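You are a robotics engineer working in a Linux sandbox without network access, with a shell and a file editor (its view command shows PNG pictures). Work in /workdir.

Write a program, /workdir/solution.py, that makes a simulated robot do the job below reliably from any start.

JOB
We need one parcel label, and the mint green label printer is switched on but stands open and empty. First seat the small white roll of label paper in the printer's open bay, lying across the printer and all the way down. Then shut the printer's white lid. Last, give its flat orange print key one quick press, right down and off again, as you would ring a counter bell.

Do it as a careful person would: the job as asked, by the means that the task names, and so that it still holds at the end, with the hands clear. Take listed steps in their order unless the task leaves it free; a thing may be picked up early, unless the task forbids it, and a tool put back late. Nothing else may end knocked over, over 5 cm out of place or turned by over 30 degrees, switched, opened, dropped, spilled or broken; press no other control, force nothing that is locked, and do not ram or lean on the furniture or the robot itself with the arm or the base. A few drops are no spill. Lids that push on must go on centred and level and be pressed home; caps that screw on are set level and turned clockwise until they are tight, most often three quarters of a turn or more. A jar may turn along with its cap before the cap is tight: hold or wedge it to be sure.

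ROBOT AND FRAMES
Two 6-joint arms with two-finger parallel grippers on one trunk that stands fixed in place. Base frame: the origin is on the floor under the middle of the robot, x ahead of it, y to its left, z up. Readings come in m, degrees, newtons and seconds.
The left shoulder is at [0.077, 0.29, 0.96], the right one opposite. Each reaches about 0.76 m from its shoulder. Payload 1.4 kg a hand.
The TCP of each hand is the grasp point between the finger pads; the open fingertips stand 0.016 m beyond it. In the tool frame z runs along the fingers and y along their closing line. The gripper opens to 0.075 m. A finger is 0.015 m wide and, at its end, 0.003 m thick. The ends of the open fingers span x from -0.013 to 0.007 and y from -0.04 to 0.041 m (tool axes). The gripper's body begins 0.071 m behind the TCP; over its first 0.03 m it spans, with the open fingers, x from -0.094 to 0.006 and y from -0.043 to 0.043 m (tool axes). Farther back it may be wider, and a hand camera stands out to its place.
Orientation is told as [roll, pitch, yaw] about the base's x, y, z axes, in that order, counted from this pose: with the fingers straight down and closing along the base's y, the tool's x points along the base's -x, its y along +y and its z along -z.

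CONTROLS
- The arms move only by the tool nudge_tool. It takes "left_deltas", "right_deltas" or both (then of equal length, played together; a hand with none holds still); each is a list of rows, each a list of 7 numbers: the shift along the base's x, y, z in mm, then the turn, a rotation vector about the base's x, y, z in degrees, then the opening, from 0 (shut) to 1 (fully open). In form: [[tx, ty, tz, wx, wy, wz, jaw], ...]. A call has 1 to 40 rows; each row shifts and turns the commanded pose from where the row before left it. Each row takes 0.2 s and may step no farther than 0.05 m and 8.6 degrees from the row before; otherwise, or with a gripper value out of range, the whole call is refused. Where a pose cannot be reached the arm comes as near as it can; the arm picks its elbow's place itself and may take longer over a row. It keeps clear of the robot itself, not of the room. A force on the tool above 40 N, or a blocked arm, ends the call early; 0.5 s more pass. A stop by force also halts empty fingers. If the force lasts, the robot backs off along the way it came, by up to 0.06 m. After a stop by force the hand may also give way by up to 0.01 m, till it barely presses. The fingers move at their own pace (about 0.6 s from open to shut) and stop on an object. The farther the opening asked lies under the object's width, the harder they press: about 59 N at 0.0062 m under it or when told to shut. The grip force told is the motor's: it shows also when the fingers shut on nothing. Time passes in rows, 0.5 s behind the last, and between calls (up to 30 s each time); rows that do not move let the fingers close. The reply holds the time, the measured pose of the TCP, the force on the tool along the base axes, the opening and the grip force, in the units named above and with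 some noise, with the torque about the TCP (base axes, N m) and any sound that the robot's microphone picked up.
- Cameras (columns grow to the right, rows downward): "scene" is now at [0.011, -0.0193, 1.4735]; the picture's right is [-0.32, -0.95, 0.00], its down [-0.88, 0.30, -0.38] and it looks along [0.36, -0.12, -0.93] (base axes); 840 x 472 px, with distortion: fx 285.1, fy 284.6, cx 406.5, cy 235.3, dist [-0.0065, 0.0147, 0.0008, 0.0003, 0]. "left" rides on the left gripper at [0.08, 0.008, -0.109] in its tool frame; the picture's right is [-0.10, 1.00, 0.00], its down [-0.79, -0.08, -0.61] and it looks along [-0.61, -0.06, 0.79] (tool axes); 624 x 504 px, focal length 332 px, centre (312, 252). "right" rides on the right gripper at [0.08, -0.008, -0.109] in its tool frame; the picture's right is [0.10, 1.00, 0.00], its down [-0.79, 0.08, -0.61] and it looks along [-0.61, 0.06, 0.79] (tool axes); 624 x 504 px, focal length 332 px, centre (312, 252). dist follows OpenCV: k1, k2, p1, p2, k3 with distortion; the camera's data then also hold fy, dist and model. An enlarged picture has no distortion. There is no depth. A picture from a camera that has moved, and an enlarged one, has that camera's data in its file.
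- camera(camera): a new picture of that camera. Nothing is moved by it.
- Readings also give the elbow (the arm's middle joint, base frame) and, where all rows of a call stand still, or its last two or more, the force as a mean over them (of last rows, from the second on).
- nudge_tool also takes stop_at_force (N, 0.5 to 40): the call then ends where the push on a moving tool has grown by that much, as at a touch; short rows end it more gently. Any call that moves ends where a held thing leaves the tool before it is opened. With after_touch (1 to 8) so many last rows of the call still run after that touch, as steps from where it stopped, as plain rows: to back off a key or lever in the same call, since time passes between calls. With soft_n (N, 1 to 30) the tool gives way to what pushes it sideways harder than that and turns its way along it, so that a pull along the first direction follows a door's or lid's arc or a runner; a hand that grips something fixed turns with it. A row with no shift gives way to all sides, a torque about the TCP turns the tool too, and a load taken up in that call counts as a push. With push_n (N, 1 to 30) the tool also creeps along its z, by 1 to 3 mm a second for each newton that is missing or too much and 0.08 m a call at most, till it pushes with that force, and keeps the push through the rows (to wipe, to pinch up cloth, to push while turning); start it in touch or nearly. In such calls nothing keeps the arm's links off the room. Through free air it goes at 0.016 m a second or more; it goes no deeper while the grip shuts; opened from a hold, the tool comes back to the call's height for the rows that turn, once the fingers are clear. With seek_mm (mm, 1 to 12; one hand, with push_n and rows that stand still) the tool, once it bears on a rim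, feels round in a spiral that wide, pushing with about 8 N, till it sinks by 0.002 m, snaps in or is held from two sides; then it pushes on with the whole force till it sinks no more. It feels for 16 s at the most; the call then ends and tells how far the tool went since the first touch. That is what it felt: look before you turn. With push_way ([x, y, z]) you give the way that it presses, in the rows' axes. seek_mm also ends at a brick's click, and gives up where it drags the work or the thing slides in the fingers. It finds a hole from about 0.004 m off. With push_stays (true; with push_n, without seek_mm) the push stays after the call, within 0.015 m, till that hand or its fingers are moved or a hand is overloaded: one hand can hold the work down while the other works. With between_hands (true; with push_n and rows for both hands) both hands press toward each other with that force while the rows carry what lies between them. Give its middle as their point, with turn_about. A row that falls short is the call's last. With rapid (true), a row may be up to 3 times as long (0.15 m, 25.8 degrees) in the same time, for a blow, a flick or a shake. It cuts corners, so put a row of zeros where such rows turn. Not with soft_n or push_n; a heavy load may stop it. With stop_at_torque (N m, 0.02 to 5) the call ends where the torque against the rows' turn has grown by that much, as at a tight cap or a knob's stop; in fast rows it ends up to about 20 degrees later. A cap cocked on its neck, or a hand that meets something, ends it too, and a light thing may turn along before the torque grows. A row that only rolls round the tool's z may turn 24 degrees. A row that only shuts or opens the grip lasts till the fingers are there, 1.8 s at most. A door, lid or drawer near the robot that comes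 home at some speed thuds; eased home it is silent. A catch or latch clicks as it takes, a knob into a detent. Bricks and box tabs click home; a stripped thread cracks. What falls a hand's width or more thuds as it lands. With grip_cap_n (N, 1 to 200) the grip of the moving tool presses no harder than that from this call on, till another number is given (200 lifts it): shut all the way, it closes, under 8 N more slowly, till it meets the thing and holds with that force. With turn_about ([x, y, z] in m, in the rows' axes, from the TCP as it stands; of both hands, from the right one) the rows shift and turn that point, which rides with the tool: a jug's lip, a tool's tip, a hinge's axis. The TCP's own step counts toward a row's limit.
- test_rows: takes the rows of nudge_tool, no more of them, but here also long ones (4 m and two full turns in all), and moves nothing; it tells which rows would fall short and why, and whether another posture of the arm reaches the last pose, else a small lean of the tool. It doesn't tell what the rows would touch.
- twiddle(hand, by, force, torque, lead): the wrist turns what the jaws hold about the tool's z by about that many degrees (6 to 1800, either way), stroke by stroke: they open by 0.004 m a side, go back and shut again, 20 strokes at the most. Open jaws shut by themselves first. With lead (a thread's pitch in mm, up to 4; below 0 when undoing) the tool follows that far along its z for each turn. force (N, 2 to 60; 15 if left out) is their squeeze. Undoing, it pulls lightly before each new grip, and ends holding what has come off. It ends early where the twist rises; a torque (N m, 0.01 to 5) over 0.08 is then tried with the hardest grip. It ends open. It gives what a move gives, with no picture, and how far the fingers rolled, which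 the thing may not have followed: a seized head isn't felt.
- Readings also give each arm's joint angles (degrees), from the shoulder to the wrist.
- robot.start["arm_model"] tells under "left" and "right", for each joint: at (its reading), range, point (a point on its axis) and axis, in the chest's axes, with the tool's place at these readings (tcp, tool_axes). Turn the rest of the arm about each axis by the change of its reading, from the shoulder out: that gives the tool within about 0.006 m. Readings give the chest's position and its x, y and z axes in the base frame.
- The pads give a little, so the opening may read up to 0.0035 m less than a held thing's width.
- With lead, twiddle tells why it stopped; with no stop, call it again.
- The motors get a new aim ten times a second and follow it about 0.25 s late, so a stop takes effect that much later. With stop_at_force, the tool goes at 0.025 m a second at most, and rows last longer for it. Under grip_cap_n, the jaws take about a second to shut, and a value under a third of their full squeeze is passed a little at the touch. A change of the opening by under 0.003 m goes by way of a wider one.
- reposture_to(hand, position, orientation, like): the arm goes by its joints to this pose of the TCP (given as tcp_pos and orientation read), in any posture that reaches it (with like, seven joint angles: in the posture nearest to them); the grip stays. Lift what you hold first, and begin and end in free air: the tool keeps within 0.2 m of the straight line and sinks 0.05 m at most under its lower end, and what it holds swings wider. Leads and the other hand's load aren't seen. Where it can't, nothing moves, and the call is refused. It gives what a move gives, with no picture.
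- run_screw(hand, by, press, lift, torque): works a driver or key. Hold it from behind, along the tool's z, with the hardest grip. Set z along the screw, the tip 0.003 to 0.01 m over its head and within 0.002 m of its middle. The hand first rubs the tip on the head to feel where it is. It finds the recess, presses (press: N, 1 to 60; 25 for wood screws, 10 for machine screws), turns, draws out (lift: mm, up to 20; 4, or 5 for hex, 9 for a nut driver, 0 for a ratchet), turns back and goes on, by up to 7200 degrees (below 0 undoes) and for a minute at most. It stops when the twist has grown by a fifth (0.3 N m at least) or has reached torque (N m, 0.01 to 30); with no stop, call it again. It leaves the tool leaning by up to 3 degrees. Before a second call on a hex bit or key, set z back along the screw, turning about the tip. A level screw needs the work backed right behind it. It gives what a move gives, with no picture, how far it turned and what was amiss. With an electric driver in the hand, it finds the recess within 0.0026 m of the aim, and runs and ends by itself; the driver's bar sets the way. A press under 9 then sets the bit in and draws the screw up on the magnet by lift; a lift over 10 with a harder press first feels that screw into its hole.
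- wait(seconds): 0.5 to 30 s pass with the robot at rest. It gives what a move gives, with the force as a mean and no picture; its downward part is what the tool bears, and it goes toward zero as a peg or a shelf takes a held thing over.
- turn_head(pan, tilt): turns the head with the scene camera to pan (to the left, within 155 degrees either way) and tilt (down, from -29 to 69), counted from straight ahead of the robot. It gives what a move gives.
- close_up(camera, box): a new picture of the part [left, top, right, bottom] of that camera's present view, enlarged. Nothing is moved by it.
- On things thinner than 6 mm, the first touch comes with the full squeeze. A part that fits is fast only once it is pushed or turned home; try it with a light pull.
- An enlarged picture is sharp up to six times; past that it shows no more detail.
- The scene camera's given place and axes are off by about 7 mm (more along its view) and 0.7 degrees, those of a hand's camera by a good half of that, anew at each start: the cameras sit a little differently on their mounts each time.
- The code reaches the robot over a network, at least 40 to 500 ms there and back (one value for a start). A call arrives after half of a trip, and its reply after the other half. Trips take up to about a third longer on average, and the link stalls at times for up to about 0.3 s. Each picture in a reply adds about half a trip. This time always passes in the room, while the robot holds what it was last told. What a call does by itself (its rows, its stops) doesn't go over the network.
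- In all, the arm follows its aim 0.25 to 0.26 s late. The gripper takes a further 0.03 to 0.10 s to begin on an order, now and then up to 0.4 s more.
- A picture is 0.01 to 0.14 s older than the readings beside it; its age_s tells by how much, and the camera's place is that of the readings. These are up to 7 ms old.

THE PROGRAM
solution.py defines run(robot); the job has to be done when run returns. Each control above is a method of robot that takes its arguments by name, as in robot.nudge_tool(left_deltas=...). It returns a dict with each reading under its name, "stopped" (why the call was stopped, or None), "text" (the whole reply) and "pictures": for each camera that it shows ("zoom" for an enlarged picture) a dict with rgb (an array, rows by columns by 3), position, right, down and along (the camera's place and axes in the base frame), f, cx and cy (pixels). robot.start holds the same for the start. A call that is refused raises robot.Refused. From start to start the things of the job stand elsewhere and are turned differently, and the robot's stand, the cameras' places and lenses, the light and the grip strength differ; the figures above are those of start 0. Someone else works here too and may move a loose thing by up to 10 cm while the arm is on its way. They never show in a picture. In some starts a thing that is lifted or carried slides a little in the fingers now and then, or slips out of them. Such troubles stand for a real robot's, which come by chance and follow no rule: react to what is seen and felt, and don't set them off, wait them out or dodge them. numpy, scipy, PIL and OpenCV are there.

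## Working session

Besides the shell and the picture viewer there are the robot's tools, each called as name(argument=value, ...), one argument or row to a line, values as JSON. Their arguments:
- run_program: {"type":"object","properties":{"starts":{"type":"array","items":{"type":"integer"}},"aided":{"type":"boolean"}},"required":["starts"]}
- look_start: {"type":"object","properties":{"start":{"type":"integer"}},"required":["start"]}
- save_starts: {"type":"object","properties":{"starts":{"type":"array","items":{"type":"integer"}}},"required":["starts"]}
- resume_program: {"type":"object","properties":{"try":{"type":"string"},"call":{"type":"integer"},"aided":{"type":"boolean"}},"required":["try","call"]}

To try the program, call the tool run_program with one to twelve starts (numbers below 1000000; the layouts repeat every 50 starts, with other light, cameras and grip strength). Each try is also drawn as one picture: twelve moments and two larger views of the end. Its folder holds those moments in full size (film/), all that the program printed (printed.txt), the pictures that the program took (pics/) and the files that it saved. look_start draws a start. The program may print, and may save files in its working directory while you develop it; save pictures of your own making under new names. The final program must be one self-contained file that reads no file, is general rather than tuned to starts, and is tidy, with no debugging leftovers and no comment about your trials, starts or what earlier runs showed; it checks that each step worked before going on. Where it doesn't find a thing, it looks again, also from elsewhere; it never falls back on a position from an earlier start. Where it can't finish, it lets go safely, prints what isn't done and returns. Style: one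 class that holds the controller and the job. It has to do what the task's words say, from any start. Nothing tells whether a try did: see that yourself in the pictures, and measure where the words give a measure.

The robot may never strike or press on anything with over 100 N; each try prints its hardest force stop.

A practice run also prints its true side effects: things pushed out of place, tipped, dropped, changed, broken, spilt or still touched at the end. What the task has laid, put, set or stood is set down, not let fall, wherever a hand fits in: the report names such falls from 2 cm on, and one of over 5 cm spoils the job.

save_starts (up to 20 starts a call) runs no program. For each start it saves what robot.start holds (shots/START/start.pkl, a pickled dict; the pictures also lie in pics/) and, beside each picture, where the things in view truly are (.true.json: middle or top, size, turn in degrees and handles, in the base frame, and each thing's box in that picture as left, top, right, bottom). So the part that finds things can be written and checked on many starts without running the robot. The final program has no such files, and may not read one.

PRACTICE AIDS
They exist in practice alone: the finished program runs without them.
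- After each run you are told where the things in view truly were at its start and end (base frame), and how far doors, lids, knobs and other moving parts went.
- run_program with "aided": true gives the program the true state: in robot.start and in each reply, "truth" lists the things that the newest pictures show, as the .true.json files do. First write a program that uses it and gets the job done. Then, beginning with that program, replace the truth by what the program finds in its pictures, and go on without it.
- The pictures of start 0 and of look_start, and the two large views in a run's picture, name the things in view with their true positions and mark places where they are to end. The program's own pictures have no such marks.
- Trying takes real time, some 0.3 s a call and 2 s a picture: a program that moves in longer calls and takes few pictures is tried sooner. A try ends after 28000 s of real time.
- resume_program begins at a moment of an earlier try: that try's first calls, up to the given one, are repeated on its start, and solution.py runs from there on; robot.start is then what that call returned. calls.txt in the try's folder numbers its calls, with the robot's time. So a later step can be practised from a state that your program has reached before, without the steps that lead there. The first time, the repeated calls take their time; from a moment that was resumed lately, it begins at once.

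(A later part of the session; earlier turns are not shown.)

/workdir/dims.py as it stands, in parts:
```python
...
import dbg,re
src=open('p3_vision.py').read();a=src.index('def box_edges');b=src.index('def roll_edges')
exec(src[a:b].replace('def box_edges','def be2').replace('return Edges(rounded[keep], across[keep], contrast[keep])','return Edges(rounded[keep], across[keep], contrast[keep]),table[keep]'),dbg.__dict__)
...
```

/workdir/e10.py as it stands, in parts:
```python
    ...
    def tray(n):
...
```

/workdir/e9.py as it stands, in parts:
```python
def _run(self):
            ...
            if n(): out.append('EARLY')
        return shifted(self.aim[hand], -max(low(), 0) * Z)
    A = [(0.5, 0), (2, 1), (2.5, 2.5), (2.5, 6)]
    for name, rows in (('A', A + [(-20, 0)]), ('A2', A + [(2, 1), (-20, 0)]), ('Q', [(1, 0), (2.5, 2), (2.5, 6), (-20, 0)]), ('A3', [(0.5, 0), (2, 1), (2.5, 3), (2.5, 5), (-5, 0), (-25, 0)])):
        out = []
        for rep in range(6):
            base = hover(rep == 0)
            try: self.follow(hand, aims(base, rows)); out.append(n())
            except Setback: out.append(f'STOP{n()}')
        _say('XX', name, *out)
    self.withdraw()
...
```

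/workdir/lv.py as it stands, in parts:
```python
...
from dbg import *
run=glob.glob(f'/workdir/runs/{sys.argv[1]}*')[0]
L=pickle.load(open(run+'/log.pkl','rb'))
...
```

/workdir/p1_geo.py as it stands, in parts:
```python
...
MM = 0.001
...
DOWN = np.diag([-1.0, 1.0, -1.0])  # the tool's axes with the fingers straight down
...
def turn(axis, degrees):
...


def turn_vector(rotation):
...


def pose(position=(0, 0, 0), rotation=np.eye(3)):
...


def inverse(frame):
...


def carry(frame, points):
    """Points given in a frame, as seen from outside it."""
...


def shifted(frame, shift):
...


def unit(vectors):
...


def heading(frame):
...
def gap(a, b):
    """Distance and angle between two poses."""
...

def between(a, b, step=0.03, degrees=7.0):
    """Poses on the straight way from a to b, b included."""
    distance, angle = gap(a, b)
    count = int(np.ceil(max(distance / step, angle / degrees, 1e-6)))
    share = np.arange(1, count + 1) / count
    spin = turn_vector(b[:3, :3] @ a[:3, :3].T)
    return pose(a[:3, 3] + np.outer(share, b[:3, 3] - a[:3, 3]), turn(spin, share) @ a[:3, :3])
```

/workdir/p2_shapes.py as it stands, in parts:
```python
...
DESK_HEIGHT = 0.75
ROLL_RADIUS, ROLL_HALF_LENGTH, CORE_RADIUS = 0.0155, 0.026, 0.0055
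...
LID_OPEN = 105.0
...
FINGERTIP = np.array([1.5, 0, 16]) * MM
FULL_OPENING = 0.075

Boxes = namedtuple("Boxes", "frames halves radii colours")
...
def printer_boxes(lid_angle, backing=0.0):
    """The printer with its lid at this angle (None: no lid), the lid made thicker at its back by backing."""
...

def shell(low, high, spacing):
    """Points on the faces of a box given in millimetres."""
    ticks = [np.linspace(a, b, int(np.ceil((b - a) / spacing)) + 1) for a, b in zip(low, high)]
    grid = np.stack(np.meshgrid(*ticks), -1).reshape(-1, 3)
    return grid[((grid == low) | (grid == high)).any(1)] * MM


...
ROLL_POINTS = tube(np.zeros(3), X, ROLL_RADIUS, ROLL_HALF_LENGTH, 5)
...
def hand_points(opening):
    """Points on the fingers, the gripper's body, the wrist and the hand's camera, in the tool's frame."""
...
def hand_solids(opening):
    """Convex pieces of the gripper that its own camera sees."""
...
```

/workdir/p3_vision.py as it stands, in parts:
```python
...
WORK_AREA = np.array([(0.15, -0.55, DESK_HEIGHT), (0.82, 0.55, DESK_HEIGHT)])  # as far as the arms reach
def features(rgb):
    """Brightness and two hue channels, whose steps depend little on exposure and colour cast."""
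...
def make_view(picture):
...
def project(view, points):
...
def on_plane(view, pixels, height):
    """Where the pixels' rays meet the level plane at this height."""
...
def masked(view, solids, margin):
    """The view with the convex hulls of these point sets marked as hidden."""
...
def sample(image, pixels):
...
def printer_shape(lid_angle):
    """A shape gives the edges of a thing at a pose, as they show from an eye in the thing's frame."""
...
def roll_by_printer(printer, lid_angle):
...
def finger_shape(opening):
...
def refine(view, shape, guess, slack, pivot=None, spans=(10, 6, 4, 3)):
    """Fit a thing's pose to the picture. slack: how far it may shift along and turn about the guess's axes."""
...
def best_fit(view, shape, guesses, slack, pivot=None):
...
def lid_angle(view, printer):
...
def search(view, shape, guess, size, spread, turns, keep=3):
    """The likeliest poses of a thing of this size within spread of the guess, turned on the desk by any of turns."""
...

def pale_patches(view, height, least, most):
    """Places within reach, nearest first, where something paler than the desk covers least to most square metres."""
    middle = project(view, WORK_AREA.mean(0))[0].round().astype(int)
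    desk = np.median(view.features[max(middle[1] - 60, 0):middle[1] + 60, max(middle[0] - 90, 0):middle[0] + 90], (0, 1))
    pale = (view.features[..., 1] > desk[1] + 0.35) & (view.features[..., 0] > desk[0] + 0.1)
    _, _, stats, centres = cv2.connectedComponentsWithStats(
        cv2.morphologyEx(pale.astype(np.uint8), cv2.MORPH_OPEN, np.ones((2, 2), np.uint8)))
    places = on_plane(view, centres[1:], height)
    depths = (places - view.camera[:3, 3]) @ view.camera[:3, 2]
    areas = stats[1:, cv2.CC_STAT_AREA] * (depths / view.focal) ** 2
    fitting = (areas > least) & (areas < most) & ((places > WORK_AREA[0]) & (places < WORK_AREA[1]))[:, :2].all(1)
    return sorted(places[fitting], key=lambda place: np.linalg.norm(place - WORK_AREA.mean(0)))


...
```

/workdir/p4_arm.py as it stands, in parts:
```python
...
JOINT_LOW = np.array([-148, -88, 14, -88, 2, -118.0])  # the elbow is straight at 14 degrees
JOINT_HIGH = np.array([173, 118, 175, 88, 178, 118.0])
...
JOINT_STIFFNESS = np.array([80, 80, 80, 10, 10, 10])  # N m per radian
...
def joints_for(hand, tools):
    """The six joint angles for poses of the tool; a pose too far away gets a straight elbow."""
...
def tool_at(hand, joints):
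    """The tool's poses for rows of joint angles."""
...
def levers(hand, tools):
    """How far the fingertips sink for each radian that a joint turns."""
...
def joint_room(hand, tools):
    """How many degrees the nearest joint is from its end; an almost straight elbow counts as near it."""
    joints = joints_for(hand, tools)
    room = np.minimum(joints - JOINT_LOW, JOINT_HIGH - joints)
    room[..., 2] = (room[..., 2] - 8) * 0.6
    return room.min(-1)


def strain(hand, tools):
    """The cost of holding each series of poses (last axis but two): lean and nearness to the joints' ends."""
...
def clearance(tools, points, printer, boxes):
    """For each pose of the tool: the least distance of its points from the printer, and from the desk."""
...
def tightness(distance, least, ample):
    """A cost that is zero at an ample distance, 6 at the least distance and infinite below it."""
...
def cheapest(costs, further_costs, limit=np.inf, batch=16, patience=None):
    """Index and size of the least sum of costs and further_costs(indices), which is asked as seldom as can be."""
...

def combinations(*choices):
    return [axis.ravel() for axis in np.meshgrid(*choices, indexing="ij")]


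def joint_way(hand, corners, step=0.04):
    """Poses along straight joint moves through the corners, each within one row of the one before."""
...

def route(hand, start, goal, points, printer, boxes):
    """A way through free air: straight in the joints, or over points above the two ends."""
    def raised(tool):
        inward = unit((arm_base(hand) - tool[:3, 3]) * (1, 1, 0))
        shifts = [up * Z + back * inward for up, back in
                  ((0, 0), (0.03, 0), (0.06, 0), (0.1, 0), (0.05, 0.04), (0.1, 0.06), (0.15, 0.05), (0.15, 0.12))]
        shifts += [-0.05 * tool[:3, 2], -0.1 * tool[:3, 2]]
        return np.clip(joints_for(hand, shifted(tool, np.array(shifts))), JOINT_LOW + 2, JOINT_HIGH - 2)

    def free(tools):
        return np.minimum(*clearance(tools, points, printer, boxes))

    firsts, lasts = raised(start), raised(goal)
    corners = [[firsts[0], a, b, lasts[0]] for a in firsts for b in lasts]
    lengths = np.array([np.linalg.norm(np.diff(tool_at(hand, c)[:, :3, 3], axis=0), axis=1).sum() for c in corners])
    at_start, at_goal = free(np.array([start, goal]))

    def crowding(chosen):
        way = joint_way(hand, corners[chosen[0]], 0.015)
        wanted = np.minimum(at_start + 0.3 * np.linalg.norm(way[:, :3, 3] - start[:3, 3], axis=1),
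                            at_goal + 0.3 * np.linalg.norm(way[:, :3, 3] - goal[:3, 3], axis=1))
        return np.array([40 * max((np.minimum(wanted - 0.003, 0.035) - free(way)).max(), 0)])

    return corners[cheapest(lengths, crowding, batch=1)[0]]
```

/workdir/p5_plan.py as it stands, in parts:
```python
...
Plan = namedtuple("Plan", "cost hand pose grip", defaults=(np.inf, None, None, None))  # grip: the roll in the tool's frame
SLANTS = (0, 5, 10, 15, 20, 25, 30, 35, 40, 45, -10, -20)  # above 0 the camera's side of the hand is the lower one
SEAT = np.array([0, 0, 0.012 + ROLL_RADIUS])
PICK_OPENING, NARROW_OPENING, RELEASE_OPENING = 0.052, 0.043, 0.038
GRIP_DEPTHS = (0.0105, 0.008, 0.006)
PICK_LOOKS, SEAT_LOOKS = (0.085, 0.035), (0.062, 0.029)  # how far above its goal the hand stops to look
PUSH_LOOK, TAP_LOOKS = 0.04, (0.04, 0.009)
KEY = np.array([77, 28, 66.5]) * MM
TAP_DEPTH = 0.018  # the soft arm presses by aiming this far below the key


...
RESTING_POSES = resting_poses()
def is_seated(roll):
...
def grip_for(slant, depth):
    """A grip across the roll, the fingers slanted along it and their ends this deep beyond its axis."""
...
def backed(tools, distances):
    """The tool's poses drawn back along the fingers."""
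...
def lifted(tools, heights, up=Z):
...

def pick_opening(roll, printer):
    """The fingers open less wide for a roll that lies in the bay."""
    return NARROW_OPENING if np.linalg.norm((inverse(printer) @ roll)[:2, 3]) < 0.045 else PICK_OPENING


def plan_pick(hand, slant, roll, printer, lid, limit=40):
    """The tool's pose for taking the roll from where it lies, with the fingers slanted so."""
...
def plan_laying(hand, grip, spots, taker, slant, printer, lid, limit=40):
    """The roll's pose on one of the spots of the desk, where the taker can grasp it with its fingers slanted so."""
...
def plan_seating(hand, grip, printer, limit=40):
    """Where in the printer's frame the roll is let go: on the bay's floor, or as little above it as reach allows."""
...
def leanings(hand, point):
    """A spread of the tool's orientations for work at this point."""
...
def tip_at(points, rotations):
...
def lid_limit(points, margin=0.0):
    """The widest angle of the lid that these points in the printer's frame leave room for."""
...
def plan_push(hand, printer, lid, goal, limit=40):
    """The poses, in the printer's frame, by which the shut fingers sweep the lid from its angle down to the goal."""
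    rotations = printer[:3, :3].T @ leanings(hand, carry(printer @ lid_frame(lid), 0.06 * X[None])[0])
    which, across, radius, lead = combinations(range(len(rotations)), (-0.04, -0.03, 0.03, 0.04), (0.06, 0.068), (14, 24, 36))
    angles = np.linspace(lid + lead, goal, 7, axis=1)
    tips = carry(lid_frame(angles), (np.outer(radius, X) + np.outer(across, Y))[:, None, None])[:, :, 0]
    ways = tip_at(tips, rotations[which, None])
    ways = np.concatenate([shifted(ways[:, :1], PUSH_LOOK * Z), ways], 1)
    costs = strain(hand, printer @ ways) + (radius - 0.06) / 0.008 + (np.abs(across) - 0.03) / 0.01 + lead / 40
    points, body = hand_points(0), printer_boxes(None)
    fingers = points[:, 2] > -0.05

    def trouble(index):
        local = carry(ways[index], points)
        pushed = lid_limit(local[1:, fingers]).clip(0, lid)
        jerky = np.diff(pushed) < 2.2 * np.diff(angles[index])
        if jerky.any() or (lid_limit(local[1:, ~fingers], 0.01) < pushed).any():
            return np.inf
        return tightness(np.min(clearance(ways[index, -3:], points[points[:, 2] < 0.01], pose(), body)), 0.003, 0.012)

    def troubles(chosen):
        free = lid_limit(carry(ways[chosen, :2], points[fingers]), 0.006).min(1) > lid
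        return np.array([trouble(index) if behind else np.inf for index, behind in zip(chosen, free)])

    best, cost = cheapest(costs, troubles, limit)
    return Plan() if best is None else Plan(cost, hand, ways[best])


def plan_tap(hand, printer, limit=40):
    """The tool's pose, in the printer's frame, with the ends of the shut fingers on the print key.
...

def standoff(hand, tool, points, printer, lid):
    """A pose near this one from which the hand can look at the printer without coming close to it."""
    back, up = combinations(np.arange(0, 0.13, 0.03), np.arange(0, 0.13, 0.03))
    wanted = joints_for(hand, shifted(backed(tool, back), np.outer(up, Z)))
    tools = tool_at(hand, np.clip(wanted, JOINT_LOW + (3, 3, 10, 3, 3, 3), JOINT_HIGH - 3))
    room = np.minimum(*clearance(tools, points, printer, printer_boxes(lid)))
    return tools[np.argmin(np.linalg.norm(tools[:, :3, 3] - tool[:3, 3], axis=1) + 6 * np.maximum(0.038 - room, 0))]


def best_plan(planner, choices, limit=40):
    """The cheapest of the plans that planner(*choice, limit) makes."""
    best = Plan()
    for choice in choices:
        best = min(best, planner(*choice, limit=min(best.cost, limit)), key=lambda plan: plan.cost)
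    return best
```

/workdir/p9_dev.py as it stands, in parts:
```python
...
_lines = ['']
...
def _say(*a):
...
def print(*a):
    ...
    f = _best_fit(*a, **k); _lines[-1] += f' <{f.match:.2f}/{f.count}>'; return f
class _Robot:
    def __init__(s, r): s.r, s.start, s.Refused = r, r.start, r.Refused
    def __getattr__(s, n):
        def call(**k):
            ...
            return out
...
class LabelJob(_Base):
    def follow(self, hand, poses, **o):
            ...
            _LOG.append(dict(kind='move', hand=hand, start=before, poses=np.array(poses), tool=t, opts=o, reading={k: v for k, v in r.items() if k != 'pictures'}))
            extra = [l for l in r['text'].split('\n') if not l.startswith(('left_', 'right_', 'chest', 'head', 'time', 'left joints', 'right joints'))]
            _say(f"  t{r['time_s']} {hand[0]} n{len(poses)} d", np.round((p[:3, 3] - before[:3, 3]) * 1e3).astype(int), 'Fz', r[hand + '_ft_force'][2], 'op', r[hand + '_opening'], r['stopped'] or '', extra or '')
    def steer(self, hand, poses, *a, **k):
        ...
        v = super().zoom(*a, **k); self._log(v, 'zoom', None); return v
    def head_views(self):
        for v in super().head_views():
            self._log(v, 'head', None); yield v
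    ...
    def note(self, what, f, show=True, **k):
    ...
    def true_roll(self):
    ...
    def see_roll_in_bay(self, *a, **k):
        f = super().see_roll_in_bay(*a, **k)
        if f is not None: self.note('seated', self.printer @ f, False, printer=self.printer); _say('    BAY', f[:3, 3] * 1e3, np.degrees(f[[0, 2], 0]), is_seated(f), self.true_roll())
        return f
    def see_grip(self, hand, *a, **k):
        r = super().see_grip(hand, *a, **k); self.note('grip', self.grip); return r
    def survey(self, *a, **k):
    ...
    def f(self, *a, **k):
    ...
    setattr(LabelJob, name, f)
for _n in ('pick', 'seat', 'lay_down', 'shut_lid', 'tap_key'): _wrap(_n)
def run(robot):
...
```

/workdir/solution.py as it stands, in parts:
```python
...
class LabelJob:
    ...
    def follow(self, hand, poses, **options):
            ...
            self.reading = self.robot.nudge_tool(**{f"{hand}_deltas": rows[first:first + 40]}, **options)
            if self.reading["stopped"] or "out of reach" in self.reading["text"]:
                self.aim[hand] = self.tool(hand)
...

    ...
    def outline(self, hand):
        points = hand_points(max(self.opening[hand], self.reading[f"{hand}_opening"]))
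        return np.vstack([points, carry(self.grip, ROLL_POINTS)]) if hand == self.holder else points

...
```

```bash
cd /workdir; python3 - <<'E'
import re
def sub(path, old, new):
    s=open(path).read(); assert s.count(old)==1,(path,old,s.count(old)); open(path,'w').write(s.replace(old,new))
def cut(path, a, b, new):
    s=open(path).read(); i=s.index(a); j=s.index(b,i) if b else len(s); open(path,'w').write(s[:i]+new+s[j:])

# ---- shapes
sub('p2_shapes.py','''def shell(low, high, spacing):''','''def solids(boxes, frame):
    """The corners of each box, for a printer at this pose."""
    signs = np.column_stack(combinations(*[(-1, 1)] * 3))
    return carry(frame @ boxes.frames, signs * boxes.halves[:, None])


def shell(low, high, spacing):''')
sub('p4_arm.py','''def combinations(*choices):
    return [axis.ravel() for axis in np.meshgrid(*choices, indexing="ij")]


''','')
sub('p1_geo.py','''def between(a, b''','''def combinations(*choices):
    return [axis.ravel() for axis in np.meshgrid(*choices, indexing="ij")]


def between(a, b''')

# ---- vision
cut('p3_vision.py','def pale_patches(',None,'''def in_work_area(places):
    return ((places > WORK_AREA[0]) & (places < WORK_AREA[1]))[:, :2].all(1)


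def pale_patches(view, height, least, most):
    """Places within reach, nearest first, where something paler than the desk covers least to most square metres."""
    x, y = combinations(np.arange(0.42, 0.8, 0.01), np.arange(-0.3, 0.3, 0.01))
    pixels = project(view, np.column_stack([x, y, np.full(len(x), DESK_HEIGHT)]))[None]
    looks = sample(view.features, pixels)[sample(view.clear, pixels) > 0]
    if not len(looks):
        return []
    desk = np.median(looks, 0)
    pale = (view.features[..., 1] > desk[1] + 0.35) & (view.features[..., 0] > desk[0] + 0.1)
    _, _, stats, centres = cv2.connectedComponentsWithStats(
        cv2.morphologyEx(pale * view.clear, cv2.MORPH_OPEN, np.ones((2, 2), np.uint8)))
    places = on_plane(view, centres[1:], height)
    depths = (places - view.camera[:3, 3]) @ view.camera[:3, 2]
    areas = stats[1:, cv2.CC_STAT_AREA] * (depths / view.focal) ** 2
    fitting = (areas > least) & (areas < most) & in_work_area(places)
    return sorted(places[fitting], key=lambda place: np.linalg.norm(place - WORK_AREA.mean(0)))


def free_spots(view, nearest, height):
    """Places on bare desk, from this distance ahead of the robot on."""
    x, y = combinations(np.arange(min(nearest, 0.6), 0.66, 0.03), np.arange(-0.3, 0.28, 0.03))
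    spots = np.column_stack([x, y, np.full(len(x), height)])
    around = spots[:, None] + np.column_stack(combinations(*[np.linspace(-0.045, 0.045, 13)] * 2, [0]))
    looks = sample(cv2.GaussianBlur(view.features, (0, 0), 1), project(view, around))
    odd = np.abs(looks - np.median(looks, (0, 1))).max(1) > (0.4, 0.3, 0.3)
    return spots[~odd.any(1)]


def inked_share(view, printer):
    """How much of the output tray is dark with print."""
    x, y = combinations(np.arange(116, 152, 0.5), np.arange(-28, 28, 0.5))
    pixels = project(view, carry(printer, np.column_stack([x, y, np.full(len(x), 5.5)]) * MM))[None]
    brightness = sample(view.rgb, pixels)[0].mean(1)[sample(view.clear, pixels)[0] > 0]
    return (brightness < 0.6 * np.median(brightness)).mean() if len(brightness) else 0.0


''')

# ---- arm
sub('p4_arm.py','''    room[..., 2] = (room[..., 2] - 8) * 0.6''','''    room[..., 2] = np.minimum((joints[..., 2] - JOINT_LOW[2] - 8) * 0.35, JOINT_HIGH[2] - joints[..., 2])''')
sub('p4_arm.py','''def route(hand''','''def eased(way):
    """Rows of joint angles from the first one on, in smaller steps where the elbow is almost straight."""
    pace = np.interp(np.minimum(way[1:, 2], way[:-1, 2]), (30, 50), (0.8, 12))
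    counts = np.ceil(np.abs(np.diff(way[:, 2])) / pace + 1e-6).astype(int)
    return np.vstack([np.linspace(a, b, count + 1)[1:] for a, b, count in zip(way, way[1:], counts)])


def route(hand''')

# ---- plans
sub('p5_plan.py','''PUSH_LOOK, TAP_LOOKS = 0.04, (0.04, 0.009)
KEY = np.array([77, 28, 66.5]) * MM
TAP_DEPTH = 0.018  # the soft arm presses by aiming this far below the key
''','''TAP_LOOKS = (0.04, 0.012)
PUSH_START = 0.04  # how far above the start of its sweep the hand arrives
KEY, TRAY = np.array([77, 28, 67.4]) * MM, np.array([134, 0, 5]) * MM
''')
sub('p5_plan.py','PUSH_LOOK * Z','PUSH_START * Z')
sub('p5_plan.py','''def standoff(hand''','''def plan_look(hand, point, printer, lid, limit=40):
    """The tool's pose from which its camera looks steeply down on the point."""
    rotations = leanings(hand, point)
    which, distance = combinations(range(len(rotations)), (0.11, 0.14, 0.17))
    tools = pose(point, rotations[which]) @ pose(-np.outer(distance, Z))
    sight = unit(point - carry(tools, HAND_CAMERA[None])[:, 0])
    costs = strain(hand, tools[:, None]) + (np.degrees(np.arccos(-sight[:, 2])) / 10) ** 2 + distance / 0.05
    points, boxes = hand_points(FULL_OPENING), printer_boxes(lid)
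    best, cost = cheapest(costs, lambda chosen: tightness(
        np.minimum(*clearance(tools[chosen], points, printer, boxes)), 0.028, 0.04), limit)
    return Plan() if best is None else Plan(cost, hand, tools[best])


def standoff(hand''')
sub('p2_shapes.py','FULL_OPENING = 0.075\n','HAND_CAMERA = np.array([80, 0, -109]) * MM\nFULL_OPENING = 0.075\n')
cut('p5_plan.py','def best_plan(',None,'''def best_plan(planner, hands, *arguments, limit=40):
    """The cheapest of the plans that the planner makes for these hands."""
    best = Plan()
    for hand in hands:
        best = min(best, planner(hand, *arguments, limit=min(best.cost, limit)), key=lambda plan: plan.cost)
    return best


''')
E
cat > p6_job.py <<'E'
# ---------------------------------------------------------------- the job

PARKED = {hand: pose((0.25, 0.44 * side, 1.0), DOWN) for hand, side in SIDES.items()}
HEAD_SLACK = (0.02, 0.02, 0.012, 0.7, 0.7, 5)  # how far a thing may be from where a camera expects it
HAND_SLACK = (0.015, 0.015, 0.012, 4, 4, 5)
HEAD_TURNS = ((0, 55), (25, 62), (-25, 62))
ROUNDS = 20
GRIP_FORCE = 40
RELAY_COST, HALF_SWEEP_COST = 3, 7  # what it costs to lay the roll down on its way, or to shut the lid in two sweeps
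JOINT_LAG = np.array([0.23, 0.7, 0.37, 0.28, 0.34, 0.28])  # how far friction keeps each joint behind its aim
# The rows of the tap, as the aim's height over the key and the newtons by which the soft joints lead beyond it.
TAP_DOWN = [(-0.0005, 0), (-0.002, 1), (-0.0025, 3), (-0.0025, 5.5)]
TAP_UP = [(0.005, 0), (0.025, 0)]


class Setback(Exception):
    """A step has not gone as planned; it may be tried again."""


def required(plan, complaint):
    if not plan.hand:
        raise Setback(complaint)
    return plan


class LabelJob:
    def __init__(self, robot):
        self.robot, self.reading = robot, robot.start
        self.aim = {hand: self.tool(hand) for hand in SIDES}
        self.opening = {hand: FULL_OPENING for hand in SIDES}
        self.mount, self.mount_match = {}, {hand: 0.0 for hand in SIDES}  # each hand's camera in the tool's frame
        self.holder, self.grip = None, None  # the hand that holds the roll, and the roll's pose in its frame
        self.printer, self.lid = None, LID_OPEN  # as last seen, by whichever camera
        self.overview, self.desk_edge = None, np.inf  # the head's picture, and from where on there surely is desk
        self.relays, self.seated, self.tapped = 0, False, False

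    # ------------------------------------------------------------ moving

    def tool(self, hand):
        angles = Rotation.from_euler("xyz", self.reading[f"{hand}_orientation"], degrees=True)
        return pose(self.reading[f"{hand}_tcp_pos"], angles.as_matrix() @ DOWN)

    def rows(self, hand, poses):
        rows = []
        for corner in poses:
            for target in between(self.aim[hand], corner, 0.049, 8.4):
                shift, spin = target[:3, 3] - self.aim[hand][:3, 3], turn_vector(target[:3, :3] @ self.aim[hand][:3, :3].T)
                rows.append([*(shift / MM).tolist(), *spin.tolist(), float(self.opening[hand] / FULL_OPENING)])
                self.aim[hand] = target
        return rows

    def follow(self, hand, poses, **options):
        """Aim the tool at these poses in turn."""
        rows = self.rows(hand, poses)
        for first in range(0, len(rows), 40):
            self.reading = self.robot.nudge_tool(**{f"{hand}_deltas": rows[first:first + 40]}, **options)
            if self.reading["stopped"] or "out of reach" in self.reading["text"]:
                self.aim[hand] = self.tool(hand)
                raise Setback("the arm was stopped on its way")

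    def come_to_rest(self, hand):
        for _ in range(4):
            before, self.reading = self.tool(hand), self.robot.wait(seconds=0.5)
            if gap(before, self.tool(hand))[0] < 0.0005:
                break

    def steer(self, hand, poses, free=True):
        """Lead the tool through the poses, each joint aimed ahead by its lag; tells by how much the last is missed.

        In free air the miss shows how the arm sags, which later moves then allow for.
        """
        way = joints_for(hand, np.concatenate([[self.tool(hand)], poses]))
        way[1:] += JOINT_LAG * np.clip(np.diff(way, axis=0) / 0.15, -1, 1)
        way = np.clip(eased(way), JOINT_LOW + 0.5, JOINT_HIGH - 0.5)
        self.follow(hand, tool_at(hand, way))
        if way[-12:, 2].min() < 42:  # an arm that is almost stretched out sways for a while
            self.come_to_rest(hand)
        here, aim = self.tool(hand), self.aim[hand]
        miss, twist = here[:3, 3] - poses[-1][:3, 3], turn_vector(here[:3, :3] @ poses[-1][:3, :3].T)
        if free:
            self.aim[hand] = pose(aim[:3, 3] + 0.5 * np.clip(miss, -0.008, 0.008), turn(twist, 0.5) @ aim[:3, :3])
        return miss

    def move(self, hand, target):
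        """Move straight to the target through free air."""
        return self.steer(hand, between(self.tool(hand), target, 0.012))

    def ease(self, hand, target):
        """Move slowly to a target at which the hand may meet something."""
        return self.steer(hand, between(self.tool(hand), target, 0.005), free=False)

    def settle(self, hand, target, tolerance):
        """Move straight to the target, and correct until the readings are within the tolerance of it."""
        for _ in range(4):
            if np.linalg.norm(self.move(hand, target) * (1, 1, 0.6)) < tolerance:
                break

    def set_opening(self, hand, opening, **options):
        self.opening[hand] = opening
        self.follow(hand, [self.aim[hand]], **options)

    def outline(self, hand):
        points = hand_points(max(self.opening[hand], self.reading[f"{hand}_opening"]) * (hand != self.holder)
                             + 2 * ROLL_RADIUS * (hand == self.holder))
        return np.vstack([points, carry(self.grip, ROLL_POINTS)]) if hand == self.holder else points

    def travel(self, hand, goal):
        """Go round the printer to the goal, once the other hand is out of the way."""
        self.withdraw(other for other in SIDES if other != hand and gap(goal, PARKED[hand])[0] > 0.03)
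        corners = route(hand, self.tool(hand), goal, self.outline(hand), self.printer, printer_boxes(self.lid))
        self.steer(hand, joint_way(hand, corners))

    def back_off(self, hand, distance=0.035):
        self.move(hand, backed(self.tool(hand), np.array([distance]))[0])

    def park_both(self):
        ways = {hand: joint_way(hand, joints_for(hand, np.array([self.aim[hand], PARKED[hand]]))) for hand in SIDES}
        count = max(map(len, ways.values()))
        self.reading = self.robot.nudge_tool(**{
            f"{hand}_deltas": self.rows(hand, list(way) + [way[-1]] * (count - len(way))) for hand, way in ways.items()})

    def withdraw(self, hands=SIDES):
        """Take the hands out of the work and out of the head's view."""
        self.has_roll()
        for hand in hands:
            if gap(self.tool(hand), PARKED[hand])[0] > 0.03:
                if self.tool(hand)[2, 3] < DESK_HEIGHT + 0.075:
                    self.back_off(hand, 0.045)
                self.travel(hand, PARKED[hand])
            if hand != self.holder and self.opening[hand] != FULL_OPENING:
                self.set_opening(hand, FULL_OPENING)

    # ------------------------------------------------------------ looking with the head

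    def head_views(self, turns=HEAD_TURNS):
        """Pictures of the desk, from one direction of the head after another."""
        for pan, tilt in turns:
            self.reading = self.robot.turn_head(pan=pan, tilt=tilt)
            yield make_view(self.robot.camera(camera="scene")["pictures"]["scene"])

    def zoom(self, view, point, half_height):
        pixel = project(view, point)[0]
        half = half_height * view.focal / np.linalg.norm(point - view.camera[:3, 3]) * np.array([1.6, 1])
        size = np.array(view.clear.shape[::-1])
        box = np.r_[np.clip(pixel - half, 0, size - 20), np.clip(pixel + half, 20, size)]
        return make_view(self.robot.close_up(camera="scene", box=box.round().astype(int).tolist())["pictures"]["zoom"])

    def survey(self):
        """Find the printer, and how far its lid is open."""
        for view in self.head_views():
            known = [] if self.printer is None else [carry(self.printer, np.array([[0.03, 0, 0.04]]))[0]]
            for place in known + pale_patches(view, DESK_HEIGHT + 0.04, 0.004, 0.08)[:4]:
                close, shape = self.zoom(view, place, 0.15), printer_shape(self.lid)
                guesses = search(close, shape, pose((*place[:2], DESK_HEIGHT)), 0.2, 0.085, np.arange(0, 360, 6))
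                fit = best_fit(close, shape, guesses, HEAD_SLACK)
                if fit.match > 0.45:
                    lid = lid_angle(close, fit.pose)
                    fit = refine(close, printer_shape(lid), fit.pose, HEAD_SLACK)
                    if fit.match > 0.65:
                        self.printer, self.lid, self.overview = pose(fit.pose[:3, 3], turn(Z, heading(fit.pose))), lid, view
                        self.desk_edge = min(self.desk_edge, solids(printer_boxes(None), self.printer)[0, :, 0].min() + 0.04)
                        return
        raise Setback("the printer is not to be seen")

    def spot_roll(self, view, enlarge):
        """The roll's pose if it lies on the desk in this picture, or else None."""
        printer = solids(printer_boxes(self.lid), self.printer)
        for place in pale_patches(masked(view, printer, 2), self.printer[2, 3] + ROLL_RADIUS, 0.0004, 0.004)[:5]:
            close = masked(self.zoom(view, place, 0.1) if enlarge else view, printer, 3)
            guesses = search(close, roll_on_desk, pose(place), 0.06, 0.025, np.arange(0, 180, 8))
            fit = best_fit(close, roll_on_desk, guesses, (0.02, 0.02, 0.003, 0.01, 1, 8))
            if fit.match > 0.7 and fit.count > 45:
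                self.desk_edge = min(self.desk_edge, fit.pose[0, 3] + 0.01)
                return fit.pose
        return None

    # ------------------------------------------------------------ looking with a hand

    def hand_view(self, hand):
        """A picture with the gripper masked. Wide open fingers in it show how the camera sits on its mount."""
        view = make_view(self.robot.camera(camera=hand)["pictures"][hand])
        opening, tool = self.reading[f"{hand}_opening"], self.tool(hand)
        mount = self.mount.setdefault(hand, inverse(tool) @ view.camera)
        if opening > 0.07:
            fit = refine(view._replace(camera=mount), finger_shape(opening), pose(), (0.003,) * 3 + (0.25,) * 3,
                         mount[:3, 3], (24, 16, 8, 4, 3))
            if fit.match > max(self.mount_match[hand], 0.6):
                self.mount[hand], self.mount_match[hand] = inverse(fit.pose) @ mount, fit.match
        return masked(view._replace(camera=tool @ self.mount[hand]), [carry(tool, s) for s in hand_solids(opening)], 3)

    def see_printer(self, hand, view):
        shape, pivot = printer_shape(self.lid), self.tool(hand)[:3, 3]
        if hand == self.holder:
            view = masked(view, [carry(self.tool(hand) @ self.grip, ROLL_POINTS)], 6)
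        fit = refine(view, shape, self.printer, HAND_SLACK, pivot)
        for rise in (0, 0.018, -0.018):
            if fit.match < 0.72:
                guesses = search(view, shape, shifted(self.printer, rise * Z), 0.15, 0.04, np.arange(-8, 9, 4))
                fit = best_fit(view, shape, [fit.pose] + guesses, HAND_SLACK, pivot)
        if fit.match < 0.6 or fit.count < 80:
            raise Setback("the printer is not where it was")
        self.printer = fit.pose

    def look(self, hand):
        """Measure where the printer is, and the roll if the hand holds it."""
        view = self.hand_view(hand)
        if hand == self.holder:
            self.see_grip(hand, view)
        self.see_printer(hand, view)
        return view

    def sight_printer(self, hand, tool):
        """Look at the printer from a safe distance, with the hand held about as at this pose."""
        self.travel(hand, standoff(hand, tool, self.outline(hand), self.printer, self.lid))
        self.look(hand)

    def peer_at(self, point, hands=SIDES):
        """A hand's picture from above of a point in the printer's frame, or None if that is out of reach."""
        plan = best_plan(plan_look, hands, carry(self.printer, point[None])[0], self.printer, self.lid)
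        if not plan.hand:
            return None
        self.travel(plan.hand, plan.pose)
        return self.look(plan.hand)

    def see_roll(self, view, guess):
        """The pose of the roll that lies on the desk near the guess."""
        guess = pose(guess[:3, 3], turn(Z, heading(guess)))
        guesses = search(view, roll_on_desk, guess, 0.06, 0.04, np.arange(-12, 13, 6))
        fit = best_fit(view, roll_on_desk, guesses, (0.02, 0.02, 0.01, 0.01, 4, 8))
        if fit.match < 0.65:
            raise Setback("the roll is not where it was")
        return fit.pose

    def see_roll_in_bay(self, view):
        """The roll's pose if it lies in the bay in any way, or else None; notes whether it is seated."""
        shape, slack = roll_by_printer(self.printer, self.lid), (0.004, 0.004, 0.002, 0.01, 5, 6)
        fit = best_fit(view, shape, self.printer @ RESTING_POSES, slack)
        self.seated = fit.match > 0.7 and is_seated(inverse(self.printer) @ fit.pose)
        return fit.pose if fit.match > 0.7 else None

    def has_roll(self):
        """Whether the fingers still span the roll; what they hold in any other way they let go of."""
        if self.holder and not 0.024 < self.reading[f"{self.holder}_opening"] < 0.035:
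            hand, self.holder = self.holder, None
            width = self.reading[f"{hand}_opening"]
            if width > 0.003:
                self.set_opening(hand, min(width + 0.008, FULL_OPENING))
        return self.holder is not None

    def see_grip(self, hand, view):
        """Measure how the roll sits in the fingers, where it may have slid; tells whether it showed."""
        if not self.has_roll():
            raise Setback("the roll is not between the fingers")
        tool, view = self.tool(hand), view._replace(clear=np.ones_like(view.clear))
        shape, slack = roll_by_printer(self.printer, self.lid), (0.008, 0.0007, 0.008, 0.01, 10, 1.5)
        fit = refine(view, shape, tool @ self.grip, slack)
        for along, tilts in (((-0.007, 0, 0.007), (-20, 0, 20)), ((-0.02, -0.01, 0, 0.01, 0.02), (-40, -15, 15, 40))):
            if fit.match < 0.85:
                along, down, tilt = combinations(along, (-0.005, 0, 0.006, 0.012), tilts)
                slid = pose(np.outer(along, X) + np.outer(down, Z), turn(Y, tilt))
                fit = best_fit(view, shape, [fit.pose, *(tool @ self.grip @ slid)], slack)
        if fit.match > 0.7:
            self.grip = inverse(tool) @ fit.pose
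        return fit.match > 0.7

    # ------------------------------------------------------------ the roll

    def find_roll(self):
        """Look for the roll on the desk, in the bay, behind the printer and off to the sides."""
        roll = self.spot_roll(self.overview, enlarge=True)
        behind = turn(Z, (0, 60, -60)) @ (self.printer[:3, :3].T @ unit(self.printer[:3, 3] * (1, 1, 0)))
        for point in (SEAT, *(0.03 * X + 0.11 * behind)):
            view = self.peer_at(point) if roll is None else None
            if view is not None:
                roll = self.see_roll_in_bay(view) if point is SEAT else None
                roll = self.spot_roll(view, enlarge=False) if roll is None else roll
        if roll is None:
            self.withdraw()
            rolls = (self.spot_roll(view, enlarge=True) for view in self.head_views(HEAD_TURNS[::-1]))
            roll = next((roll for roll in rolls if roll is not None), None)
        if roll is None:
            raise Setback("the roll is not to be seen")
        return roll

    def load_roll(self):
        """Bring the roll into the bay, or else nearer to it if no hand can both take it and seat it."""
        seatings = {(hand, slant): plan_seating(hand, grip_for(slant, GRIP_DEPTHS[0]), self.printer).cost
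                    for hand in SIDES for slant in SLANTS}
        easiest = min(seatings, key=seatings.get)
        if seatings[easiest] == np.inf:
            raise Setback("the bay is out of reach")
        bearable = seatings[easiest] + RELAY_COST * (1 + self.relays) ** 2
        if not self.holder:
            roll = self.find_roll()
            if self.seated:
                return
            picks = {way: plan_pick(*way, roll, self.printer, self.lid).cost for way in seatings}
            way = min(seatings, key=lambda way: picks[way] + seatings[way])
            if seatings[way] > bearable or picks[way] > min(picks.values()) + RELAY_COST * (2 + self.relays):
                way = min(picks, key=lambda way: picks[way] + abs(way[1] - 10) / 20)
            self.pick(*way, roll)
        if plan_seating(self.holder, self.grip, self.printer).cost < bearable + 2:
            self.seat(self.holder)
        else:
            self.relays += 1
            self.lay_down(*easiest)

    def pick(self, hand, slant, roll):
        def planned():
            return required(plan_pick(hand, slant, roll, self.printer, self.lid), "the roll cannot be grasped where it lies")

        from_bay = in_bay(roll, self.printer)
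        self.travel(hand, backed(planned().pose, PICK_LOOKS)[0])
        for distance in (PICK_LOOKS[1], 0):
            if from_bay:
                roll = self.see_roll_in_bay(self.look(hand))
                if roll is None or self.seated:
                    raise Setback("the roll does not lie as it seemed to")
            else:
                before, roll = roll, self.see_roll(self.hand_view(hand), roll)
                self.printer = shifted(self.printer, roll[:3, 3] - before[:3, 3])
            plan, self.opening[hand] = planned(), pick_opening(roll, self.printer)
            self.settle(hand, backed(plan.pose, [distance])[0], 0.0025)
        self.set_opening(hand, 0, grip_cap_n=GRIP_FORCE)
        self.holder, self.grip = hand, plan.grip
        if not self.has_roll():
            raise Setback("the fingers have missed the roll")
        self.back_off(hand, 0.035)
        if not self.see_grip(hand, self.hand_view(hand)):
            self.ease(hand, plan.pose)
            self.let_go(hand)
            raise Setback("the roll sits badly in the fingers")

    def let_go(self, hand):
        self.holder = None
        self.set_opening(hand, RELEASE_OPENING)
        self.back_off(hand)

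    def lay_down(self, taker, slant):
        """Set the roll on the desk, where the taker can grasp it with its fingers slanted so."""
        hand, spots = self.holder, free_spots(self.overview, self.desk_edge, self.printer[2, 3])
        plan = required(plan_laying(hand, self.grip, spots, taker, slant, self.printer, self.lid),
                        "there is no place to lay the roll")
        self.travel(hand, shifted(plan.pose, 0.03 * Z) @ inverse(self.grip))
        self.see_grip(hand, self.hand_view(hand))
        for height in np.arange(0.008, -0.035, -0.007):
            if self.ease(hand, shifted(plan.pose, height * Z) @ inverse(self.grip))[2] > 0.006:
                break
        self.let_go(hand)

    def seat(self, hand):
        def above(height):
            return self.printer @ shifted(plan.pose, height * Z + aside * Y) @ inverse(self.grip)

        def offset():
            self.look(hand)
            return (inverse(self.printer) @ self.tool(hand) @ self.grip - plan.pose)[:3, 3]

        plan, aside = plan_seating(hand, self.grip, self.printer), 0.0
        self.sight_printer(hand, above(SEAT_LOOKS[0]))
        for _ in range(4):
            plan = required(plan_seating(hand, self.grip, self.printer), "the bay is out of reach")
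            hover = max(SEAT_LOOKS[1] - (plan.pose[2, 3] - SEAT[2]), 0)
            self.travel(hand, above(hover + 0.02))
            for _ in range(6):
                if (np.abs(offset() - hover * Z - aside * Y) < (0.002, 0.0009, 0.003)).all():
                    break
                self.move(hand, above(hover))
            self.ease(hand, above(max(hover - 0.012, 0)))
            off = offset()
            if off[2] < max(hover - 0.012, 0) + 0.004:
                break
            aside -= 0.001 * np.sign(off[1])
        else:
            raise Setback("the roll does not go in between its guides")
        aside = 0.0
        self.ease(hand, above(-0.001))
        offset()
        self.let_go(hand)
        self.see_roll_in_bay(self.look(hand))
        if not self.seated:
            raise Setback("the roll has not settled in its seat")

    # ------------------------------------------------------------ the lid and the key

    def plan_sweep(self, hands):
        """A sweep that shuts the lid, or one that brings it half way where the whole is much harder."""
        whole = best_plan(plan_push, hands, self.printer, self.lid, 0)
        if self.lid > 70 and whole.cost > HALF_SWEEP_COST:
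            half = best_plan(plan_push, hands, self.printer, self.lid, 50, limit=min(whole.cost - HALF_SWEEP_COST, 40))
            whole = half if half.hand else whole
        return required(whole, "the lid is out of reach")

    def shut_lid(self):
        plan = self.plan_sweep(SIDES)
        hand = plan.hand
        self.sight_printer(hand, self.printer @ tip_at((0.02, 0, 0.1), plan.pose[0, :3, :3]))
        plan = self.plan_sweep([hand])
        way = self.printer @ np.concatenate([plan.pose, [shifted(plan.pose[-1], -0.004 * Z)]])
        self.set_opening(hand, 0)
        self.travel(hand, way[0])
        self.move(hand, way[1])
        self.lid = lid_limit(carry(plan.pose[-1], hand_points(0))).clip(0, self.lid)
        steps = [0.01] * (len(way) - 4) + [0.005] * 2
        self.steer(hand, np.concatenate([between(*leg) for leg in zip(way[1:], way[2:], steps)]), free=False)
        self.back_off(hand)

    def tap_key(self):
        def above(height):
            return self.printer @ shifted(plan.pose, height * Z)

        def height():
            return carry(inverse(self.printer) @ self.tool(hand), hand_points(0))[:, 2].min() - KEY[2]

        plan = required(best_plan(plan_tap, SIDES, self.printer), "the print key is out of reach")
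        hand = plan.hand
        self.sight_printer(hand, above(TAP_LOOKS[0]))
        plan = required(plan_tap(hand, self.printer), "the print key is out of reach")
        self.set_opening(hand, 0)
        self.travel(hand, above(TAP_LOOKS[0]))
        self.look(hand)
        for _ in range(4):
            self.move(hand, above(2 * TAP_LOOKS[1]))
            self.move(hand, above(TAP_LOOKS[1]))
            self.look(hand)
            if np.linalg.norm((inverse(self.printer) @ self.tool(hand) - plan.pose)[:2, 3]) < 0.004:
                break
        else:
            raise Setback("the fingers do not come to rest over the print key")
        try:
            for _ in range(6):
                if height() > 0.004 and not self.tapped:
                    self.press(hand, [(-min(height() - 0.0025, 0.005), 0)])
            self.press(hand, TAP_UP if self.tapped else TAP_DOWN + TAP_UP, max(height(), 0))
        finally:
            self.move(hand, above(TAP_LOOKS[0]))
        if not self.tapped:
            raise Setback("the print key has not clicked")
        view = self.peer_at(TRAY, [hand])
        if view is not None and inked_share(view, self.printer) < 0.005:
            print("The print key has clicked, but no label is to be seen on the tray.")

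    def press(self, hand, stroke, drop=0.0):
        """Play rows of height and force, counted from this far below the present aim, and listen for the key."""
        heights, forces = np.transpose(stroke)
        leads = np.outer(forces, np.degrees(levers(hand, self.tool(hand)) / JOINT_STIFFNESS))
        try:
            self.follow(hand, tool_at(hand, joints_for(hand, lifted(self.aim[hand], heights - drop)) + leads))
        finally:
            self.tapped = self.tapped or "click" in self.reading["text"]

    # ------------------------------------------------------------ the whole

    def left_to_do(self):
        steps = ((self.seated, "seat the roll", self.load_roll), (self.lid < 4, "shut the lid", self.shut_lid),
                 (self.tapped, "press the print key", self.tap_key))
        return [(name, step) for done, name, step in steps if not done]

    def attempt(self, step):
        try:
            step()
        except (Setback, self.robot.Refused) as setback:
            print(f"Setback: {setback}.")

    def next_step(self):
        self.withdraw()
        self.survey()
        for _, step in self.left_to_do()[:1]:
            step()

    def run(self):
        self.park_both()
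        for _ in range(ROUNDS):
            if not self.tapped:
                self.attempt(self.next_step)
        if self.has_roll():
            self.attempt(lambda: self.lay_down(self.holder, 10))
        self.attempt(self.withdraw)
        for name, _ in self.left_to_do():
            print(f"Not done: {name}.")


def run(robot):
    LabelJob(robot).run()
E
python3 - <<'E'
def sub(path, old, new):
    s=open(path).read(); assert s.count(old)==1,(path,old,s.count(old)); open(path,'w').write(s.replace(old,new))
sub('/workdir/p5_plan.py','''def pick_opening(roll, printer):
    """The fingers open less wide for a roll that lies in the bay."""
    return NARROW_OPENING if np.linalg.norm((inverse(printer) @ roll)[:2, 3]) < 0.045 else PICK_OPENING
''','''def in_bay(roll, printer):
    return np.linalg.norm((inverse(printer) @ roll)[:2, 3]) < 0.045


def pick_opening(roll, printer):
    return NARROW_OPENING if in_bay(roll, printer) else PICK_OPENING
''')
sub('/workdir/p6_job.py','''        points = hand_points(max(self.opening[hand], self.reading[f"{hand}_opening"]) * (hand != self.holder)
                             + 2 * ROLL_RADIUS * (hand == self.holder))
''','''        points = hand_points(max(self.opening[hand], self.reading[f"{hand}_opening"]))
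''')
p='/workdir/p9_dev.py'
sub(p,'''    def head_views(self):
        for v in super().head_views():''','''    def head_views(self, *a):
        for v in super().head_views(*a):''')
sub(p,'''        if f is not None: self.note('seated', self.printer @ f, False, printer=self.printer); _say('    BAY', f[:3, 3] * 1e3, np.degrees(f[[0, 2], 0]), is_seated(f), self.true_roll())''',
'''        if f is not None: self.note('seated', f, False, printer=self.printer); g = inverse(self.printer) @ f; _say('    BAY', g[:3, 3] * 1e3, np.degrees(g[[0, 2], 0]), self.seated, self.true_roll())''')
sub(p,'''self.note('grip', self.grip); return r''','''self.note('grip', self.grip); _lines[-1] += '' if r else ' UNSEEN'; return r''')
sub(p,"('pick', 'seat', 'lay_down', 'shut_lid', 'tap_key')","('pick', 'seat', 'lay_down', 'shut_lid', 'tap_key', 'peer_at')")
sub(p,'''class _Robot:''','''_inked = inked_share
def inked_share(v, p):
    s = _inked(v, p); _say('INK', round(float(s), 4)); return s
class _Robot:''')
sub(p,'''            extra = [l for l in r['text'].split('\\n') if not l.startswith(('left_', 'right_', 'chest', 'head', 'time', 'left joints', 'right joints'))]''','''            extra = [l[:110] for l in r['text'].split('\\n') if not l.startswith(('left_', 'right_', 'chest', 'head', 'time', 'left joints', 'right joints', 'stops so far', 'stopped in'))]''')
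sub(p,''''op', r[hand + '_opening'], r['stopped'] or '', extra or '')''',''''op', r[hand + '_opening'], 'e', round(r[hand + '_joint angles'][3]), (r['stopped'] or '')[:90], extra or '')''')
E
cat > rep.py <<'E'
# usage: rep.py run  -> one-line digest per try
import sys,glob,re
for r in sorted(glob.glob(f'/workdir/runs/{sys.argv[1]}*'),key=lambda r:int(r.split('start')[1])):
    try: L=open(r+'/dev.txt').read().split('\n')
    except Exception: print(r,'no dev.txt'); continue
    out=[]
    for l in L:
        if l.startswith('=='): out.append(l[3:].replace('right','R').replace('left','L').replace(' ',''))
        if l.startswith('!!'): out.append('['+l[3:].replace('Setback: ','')+']')
        if l.startswith('INK'): out.append(l)
        if 'BAY' in l: out.append(re.sub(r' +',' ',l.strip()))
        if 'UNSEEN' in l: out.append('UNSEEN')
        m=re.search(r"heard: ([^']*)",l)
        if m: out.append('<'+m.group(1)+'>')
        if 'stopped in' in l: out.append('STOP('+('force' if 'force on' in l else 'left' if 'left the' in l else 'other')+')')
        if 'out of reach' in l and not l.startswith('!!'): out.append('REACH')
    t=[l for l in L if l.startswith('  t')]
    print(r.split('start')[1],t[-1].split()[0] if t else '',' '.join(out))
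E
sh mkdev.sh
```

```text
(no output)
```

run_program(
  starts=[1,3,4,8],
  aided=true,
)

```text
start 1: the program ran to its end; ended at 144 s after 95 calls; force stops 0; side effects: none; picture: runs/024_start1/film.png
truly, at the start (base frame, m): thermal label roll middle [0.569, -0.216, 0.766], turned -20.0 degrees; printer roll bay top [0.546, -0.111, 0.762], turned 152.0 degrees; printer roll lid middle [0.521, -0.158, 0.846], turned to 105.0 degrees (shut 0.0, open 105.0); print key middle [0.557, -0.03, 0.813], slid to -0.0 (shut 0.0, open 0.002); printer power switch middle [0.586, -0.062, 0.813], slid to 0.012 (shut 0.0, open 0.012); label printer middle [0.573, -0.06, 0.779], turned 152.0 degrees
truly, at the end (base frame, m): printer roll bay top [0.546, -0.111, 0.762], turned 152.0 degrees; printer roll lid middle [0.545, -0.113, 0.802], turned to -0.0 degrees (shut 0.0, open 105.0); print key middle [0.557, -0.03, 0.814], slid to -0.0 (shut 0.0, open 0.002)
truly, parts that move: printer roll lid turns from 0 (shut) to 105 (open) degrees: 105 at the start, -0 to 105 on the way, -0 at the end; print key slides from 0 (shut) to 2 (open) mm: -0 at the start, -0 to -0 on the way, -0 at the end; printer power switch slides from 0 (shut) to 12 (open) mm: 12 at the start, 12 to 12 on the way, 12 at the end

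start 3: the program ran to its end; ended at 863 s after 362 calls; force stops 0; side effects: none; picture: runs/024_start3/film.png
truly, at the start (base frame, m): thermal label roll middle [0.598, -0.131, 0.766], turned 145.0 degrees; printer roll bay top [0.53, 0.095, 0.762], turned 26.0 degrees; printer roll lid middle [0.507, 0.143, 0.846], turned to 105.0 degrees (shut 0.0, open 105.0); print key middle [0.589, 0.037, 0.813], slid to -0.0 (shut 0.0, open 0.002); printer power switch middle [0.546, 0.034, 0.813], slid to 0.012 (shut 0.0, open 0.012); label printer middle [0.556, 0.042, 0.779], turned 26.0 degrees
truly, at the end (base frame, m): thermal label roll middle [0.53, 0.097, 0.778], turned -155.0 degrees; printer roll bay top [0.529, 0.096, 0.762], turned 25.0 degrees; printer roll lid middle [0.507, 0.144, 0.846], turned to 105.0 degrees (shut 0.0, open 105.0); print key middle [0.587, 0.037, 0.814], slid to -0.0 (shut 0.0, open 0.002)
truly, parts that move: printer roll lid turns from 0 (shut) to 105 (open) degrees: 105 at the start, 105 to 105 on the way, 105 at the end; print key slides from 0 (shut) to 2 (open) mm: -0 at the start, -0 to -0 on the way, -0 at the end; printer power switch slides from 0 (shut) to 12 (open) mm: 12 at the start, 12 to 12 on the way, 12 at the end

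start 4: the program ran to its end; ended at 200 s after 88 calls; force stops 0; side effects: none; picture: runs/024_start4/film.png
truly, at the start (base frame, m): thermal label roll middle [0.408, -0.094, 0.766], turned 9.0 degrees; printer roll lid middle [0.393, 0.169, 0.846], turned to 105.0 degrees (shut 0.0, open 105.0); print key middle [0.525, 0.158, 0.813], slid to -0.0 (shut 0.0, open 0.002); printer power switch middle [0.499, 0.124, 0.813], slid to 0.012 (shut 0.0, open 0.012); label printer middle [0.499, 0.136, 0.779], turned 73.0 degrees
truly, at the end (base frame, m): printer roll bay top [0.443, 0.153, 0.762], turned 73.0 degrees; printer roll lid middle [0.442, 0.154, 0.802], turned to -0.0 degrees (shut 0.0, open 105.0); print key middle [0.525, 0.158, 0.814], slid to -0.0 (shut 0.0, open 0.002); printer power switch middle [0.499, 0.124, 0.813], slid to 0.012 (shut 0.0, open 0.012); label printer middle [0.499, 0.136, 0.779], turned 73.0 degrees
truly, parts that move: printer roll lid turns from 0 (shut) to 105 (open) degrees: 105 at the start, -0 to 105 on the way, -0 at the end; print key slides from 0 (shut) to 2 (open) mm: -0 at the start, -0 to -0 on the way, -0 at the end; printer power switch slides from 0 (shut) to 12 (open) mm: 12 at the start, 12 to 12 on the way, 12 at the end

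start 8: the program ran to its end; ended at 148 s after 67 calls; force stops 0; side effects: none; picture: runs/024_start8/film.png
truly, at the start (base frame, m): thermal label roll middle [0.358, -0.039, 0.766], turned -33.0 degrees; printer roll bay top [0.459, 0.142, 0.762], turned -141.0 degrees; printer roll lid middle [0.492, 0.101, 0.846], turned to 105.0 degrees (shut 0.0, open 105.0); print key middle [0.389, 0.185, 0.813], slid to -0.0 (shut 0.0, open 0.002); printer power switch middle [0.43, 0.198, 0.813], slid to 0.012 (shut 0.0, open 0.012); label printer middle [0.422, 0.188, 0.779], turned -141.0 degrees; index card middle [0.64, 0.39, 0.751], turned -87.0 degrees
truly, at the end (base frame, m): thermal label roll middle [0.46, 0.142, 0.778], turned 39.0 degrees; printer roll bay top [0.459, 0.142, 0.762], turned -141.0 degrees; printer roll lid middle [0.46, 0.141, 0.802], turned to -0.0 degrees (shut 0.0, open 105.0); print key middle [0.389, 0.185, 0.814], slid to -0.0 (shut 0.0, open 0.002); printer power switch middle [0.43, 0.198, 0.813], slid to 0.012 (shut 0.0, open 0.012); label printer middle [0.422, 0.188, 0.779], turned -141.0 degrees
truly, parts that move: printer roll lid turns from 0 (shut) to 105 (open) degrees: 105 at the start, -0 to 105 on the way, -0 at the end; print key slides from 0 (shut) to 2 (open) mm: -0 at the start, -0 to -0 on the way, -0 at the end; printer power switch slides from 0 (shut) to 12 (open) mm: 12 at the start, 12 to 12 on the way, 12 at the end
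```

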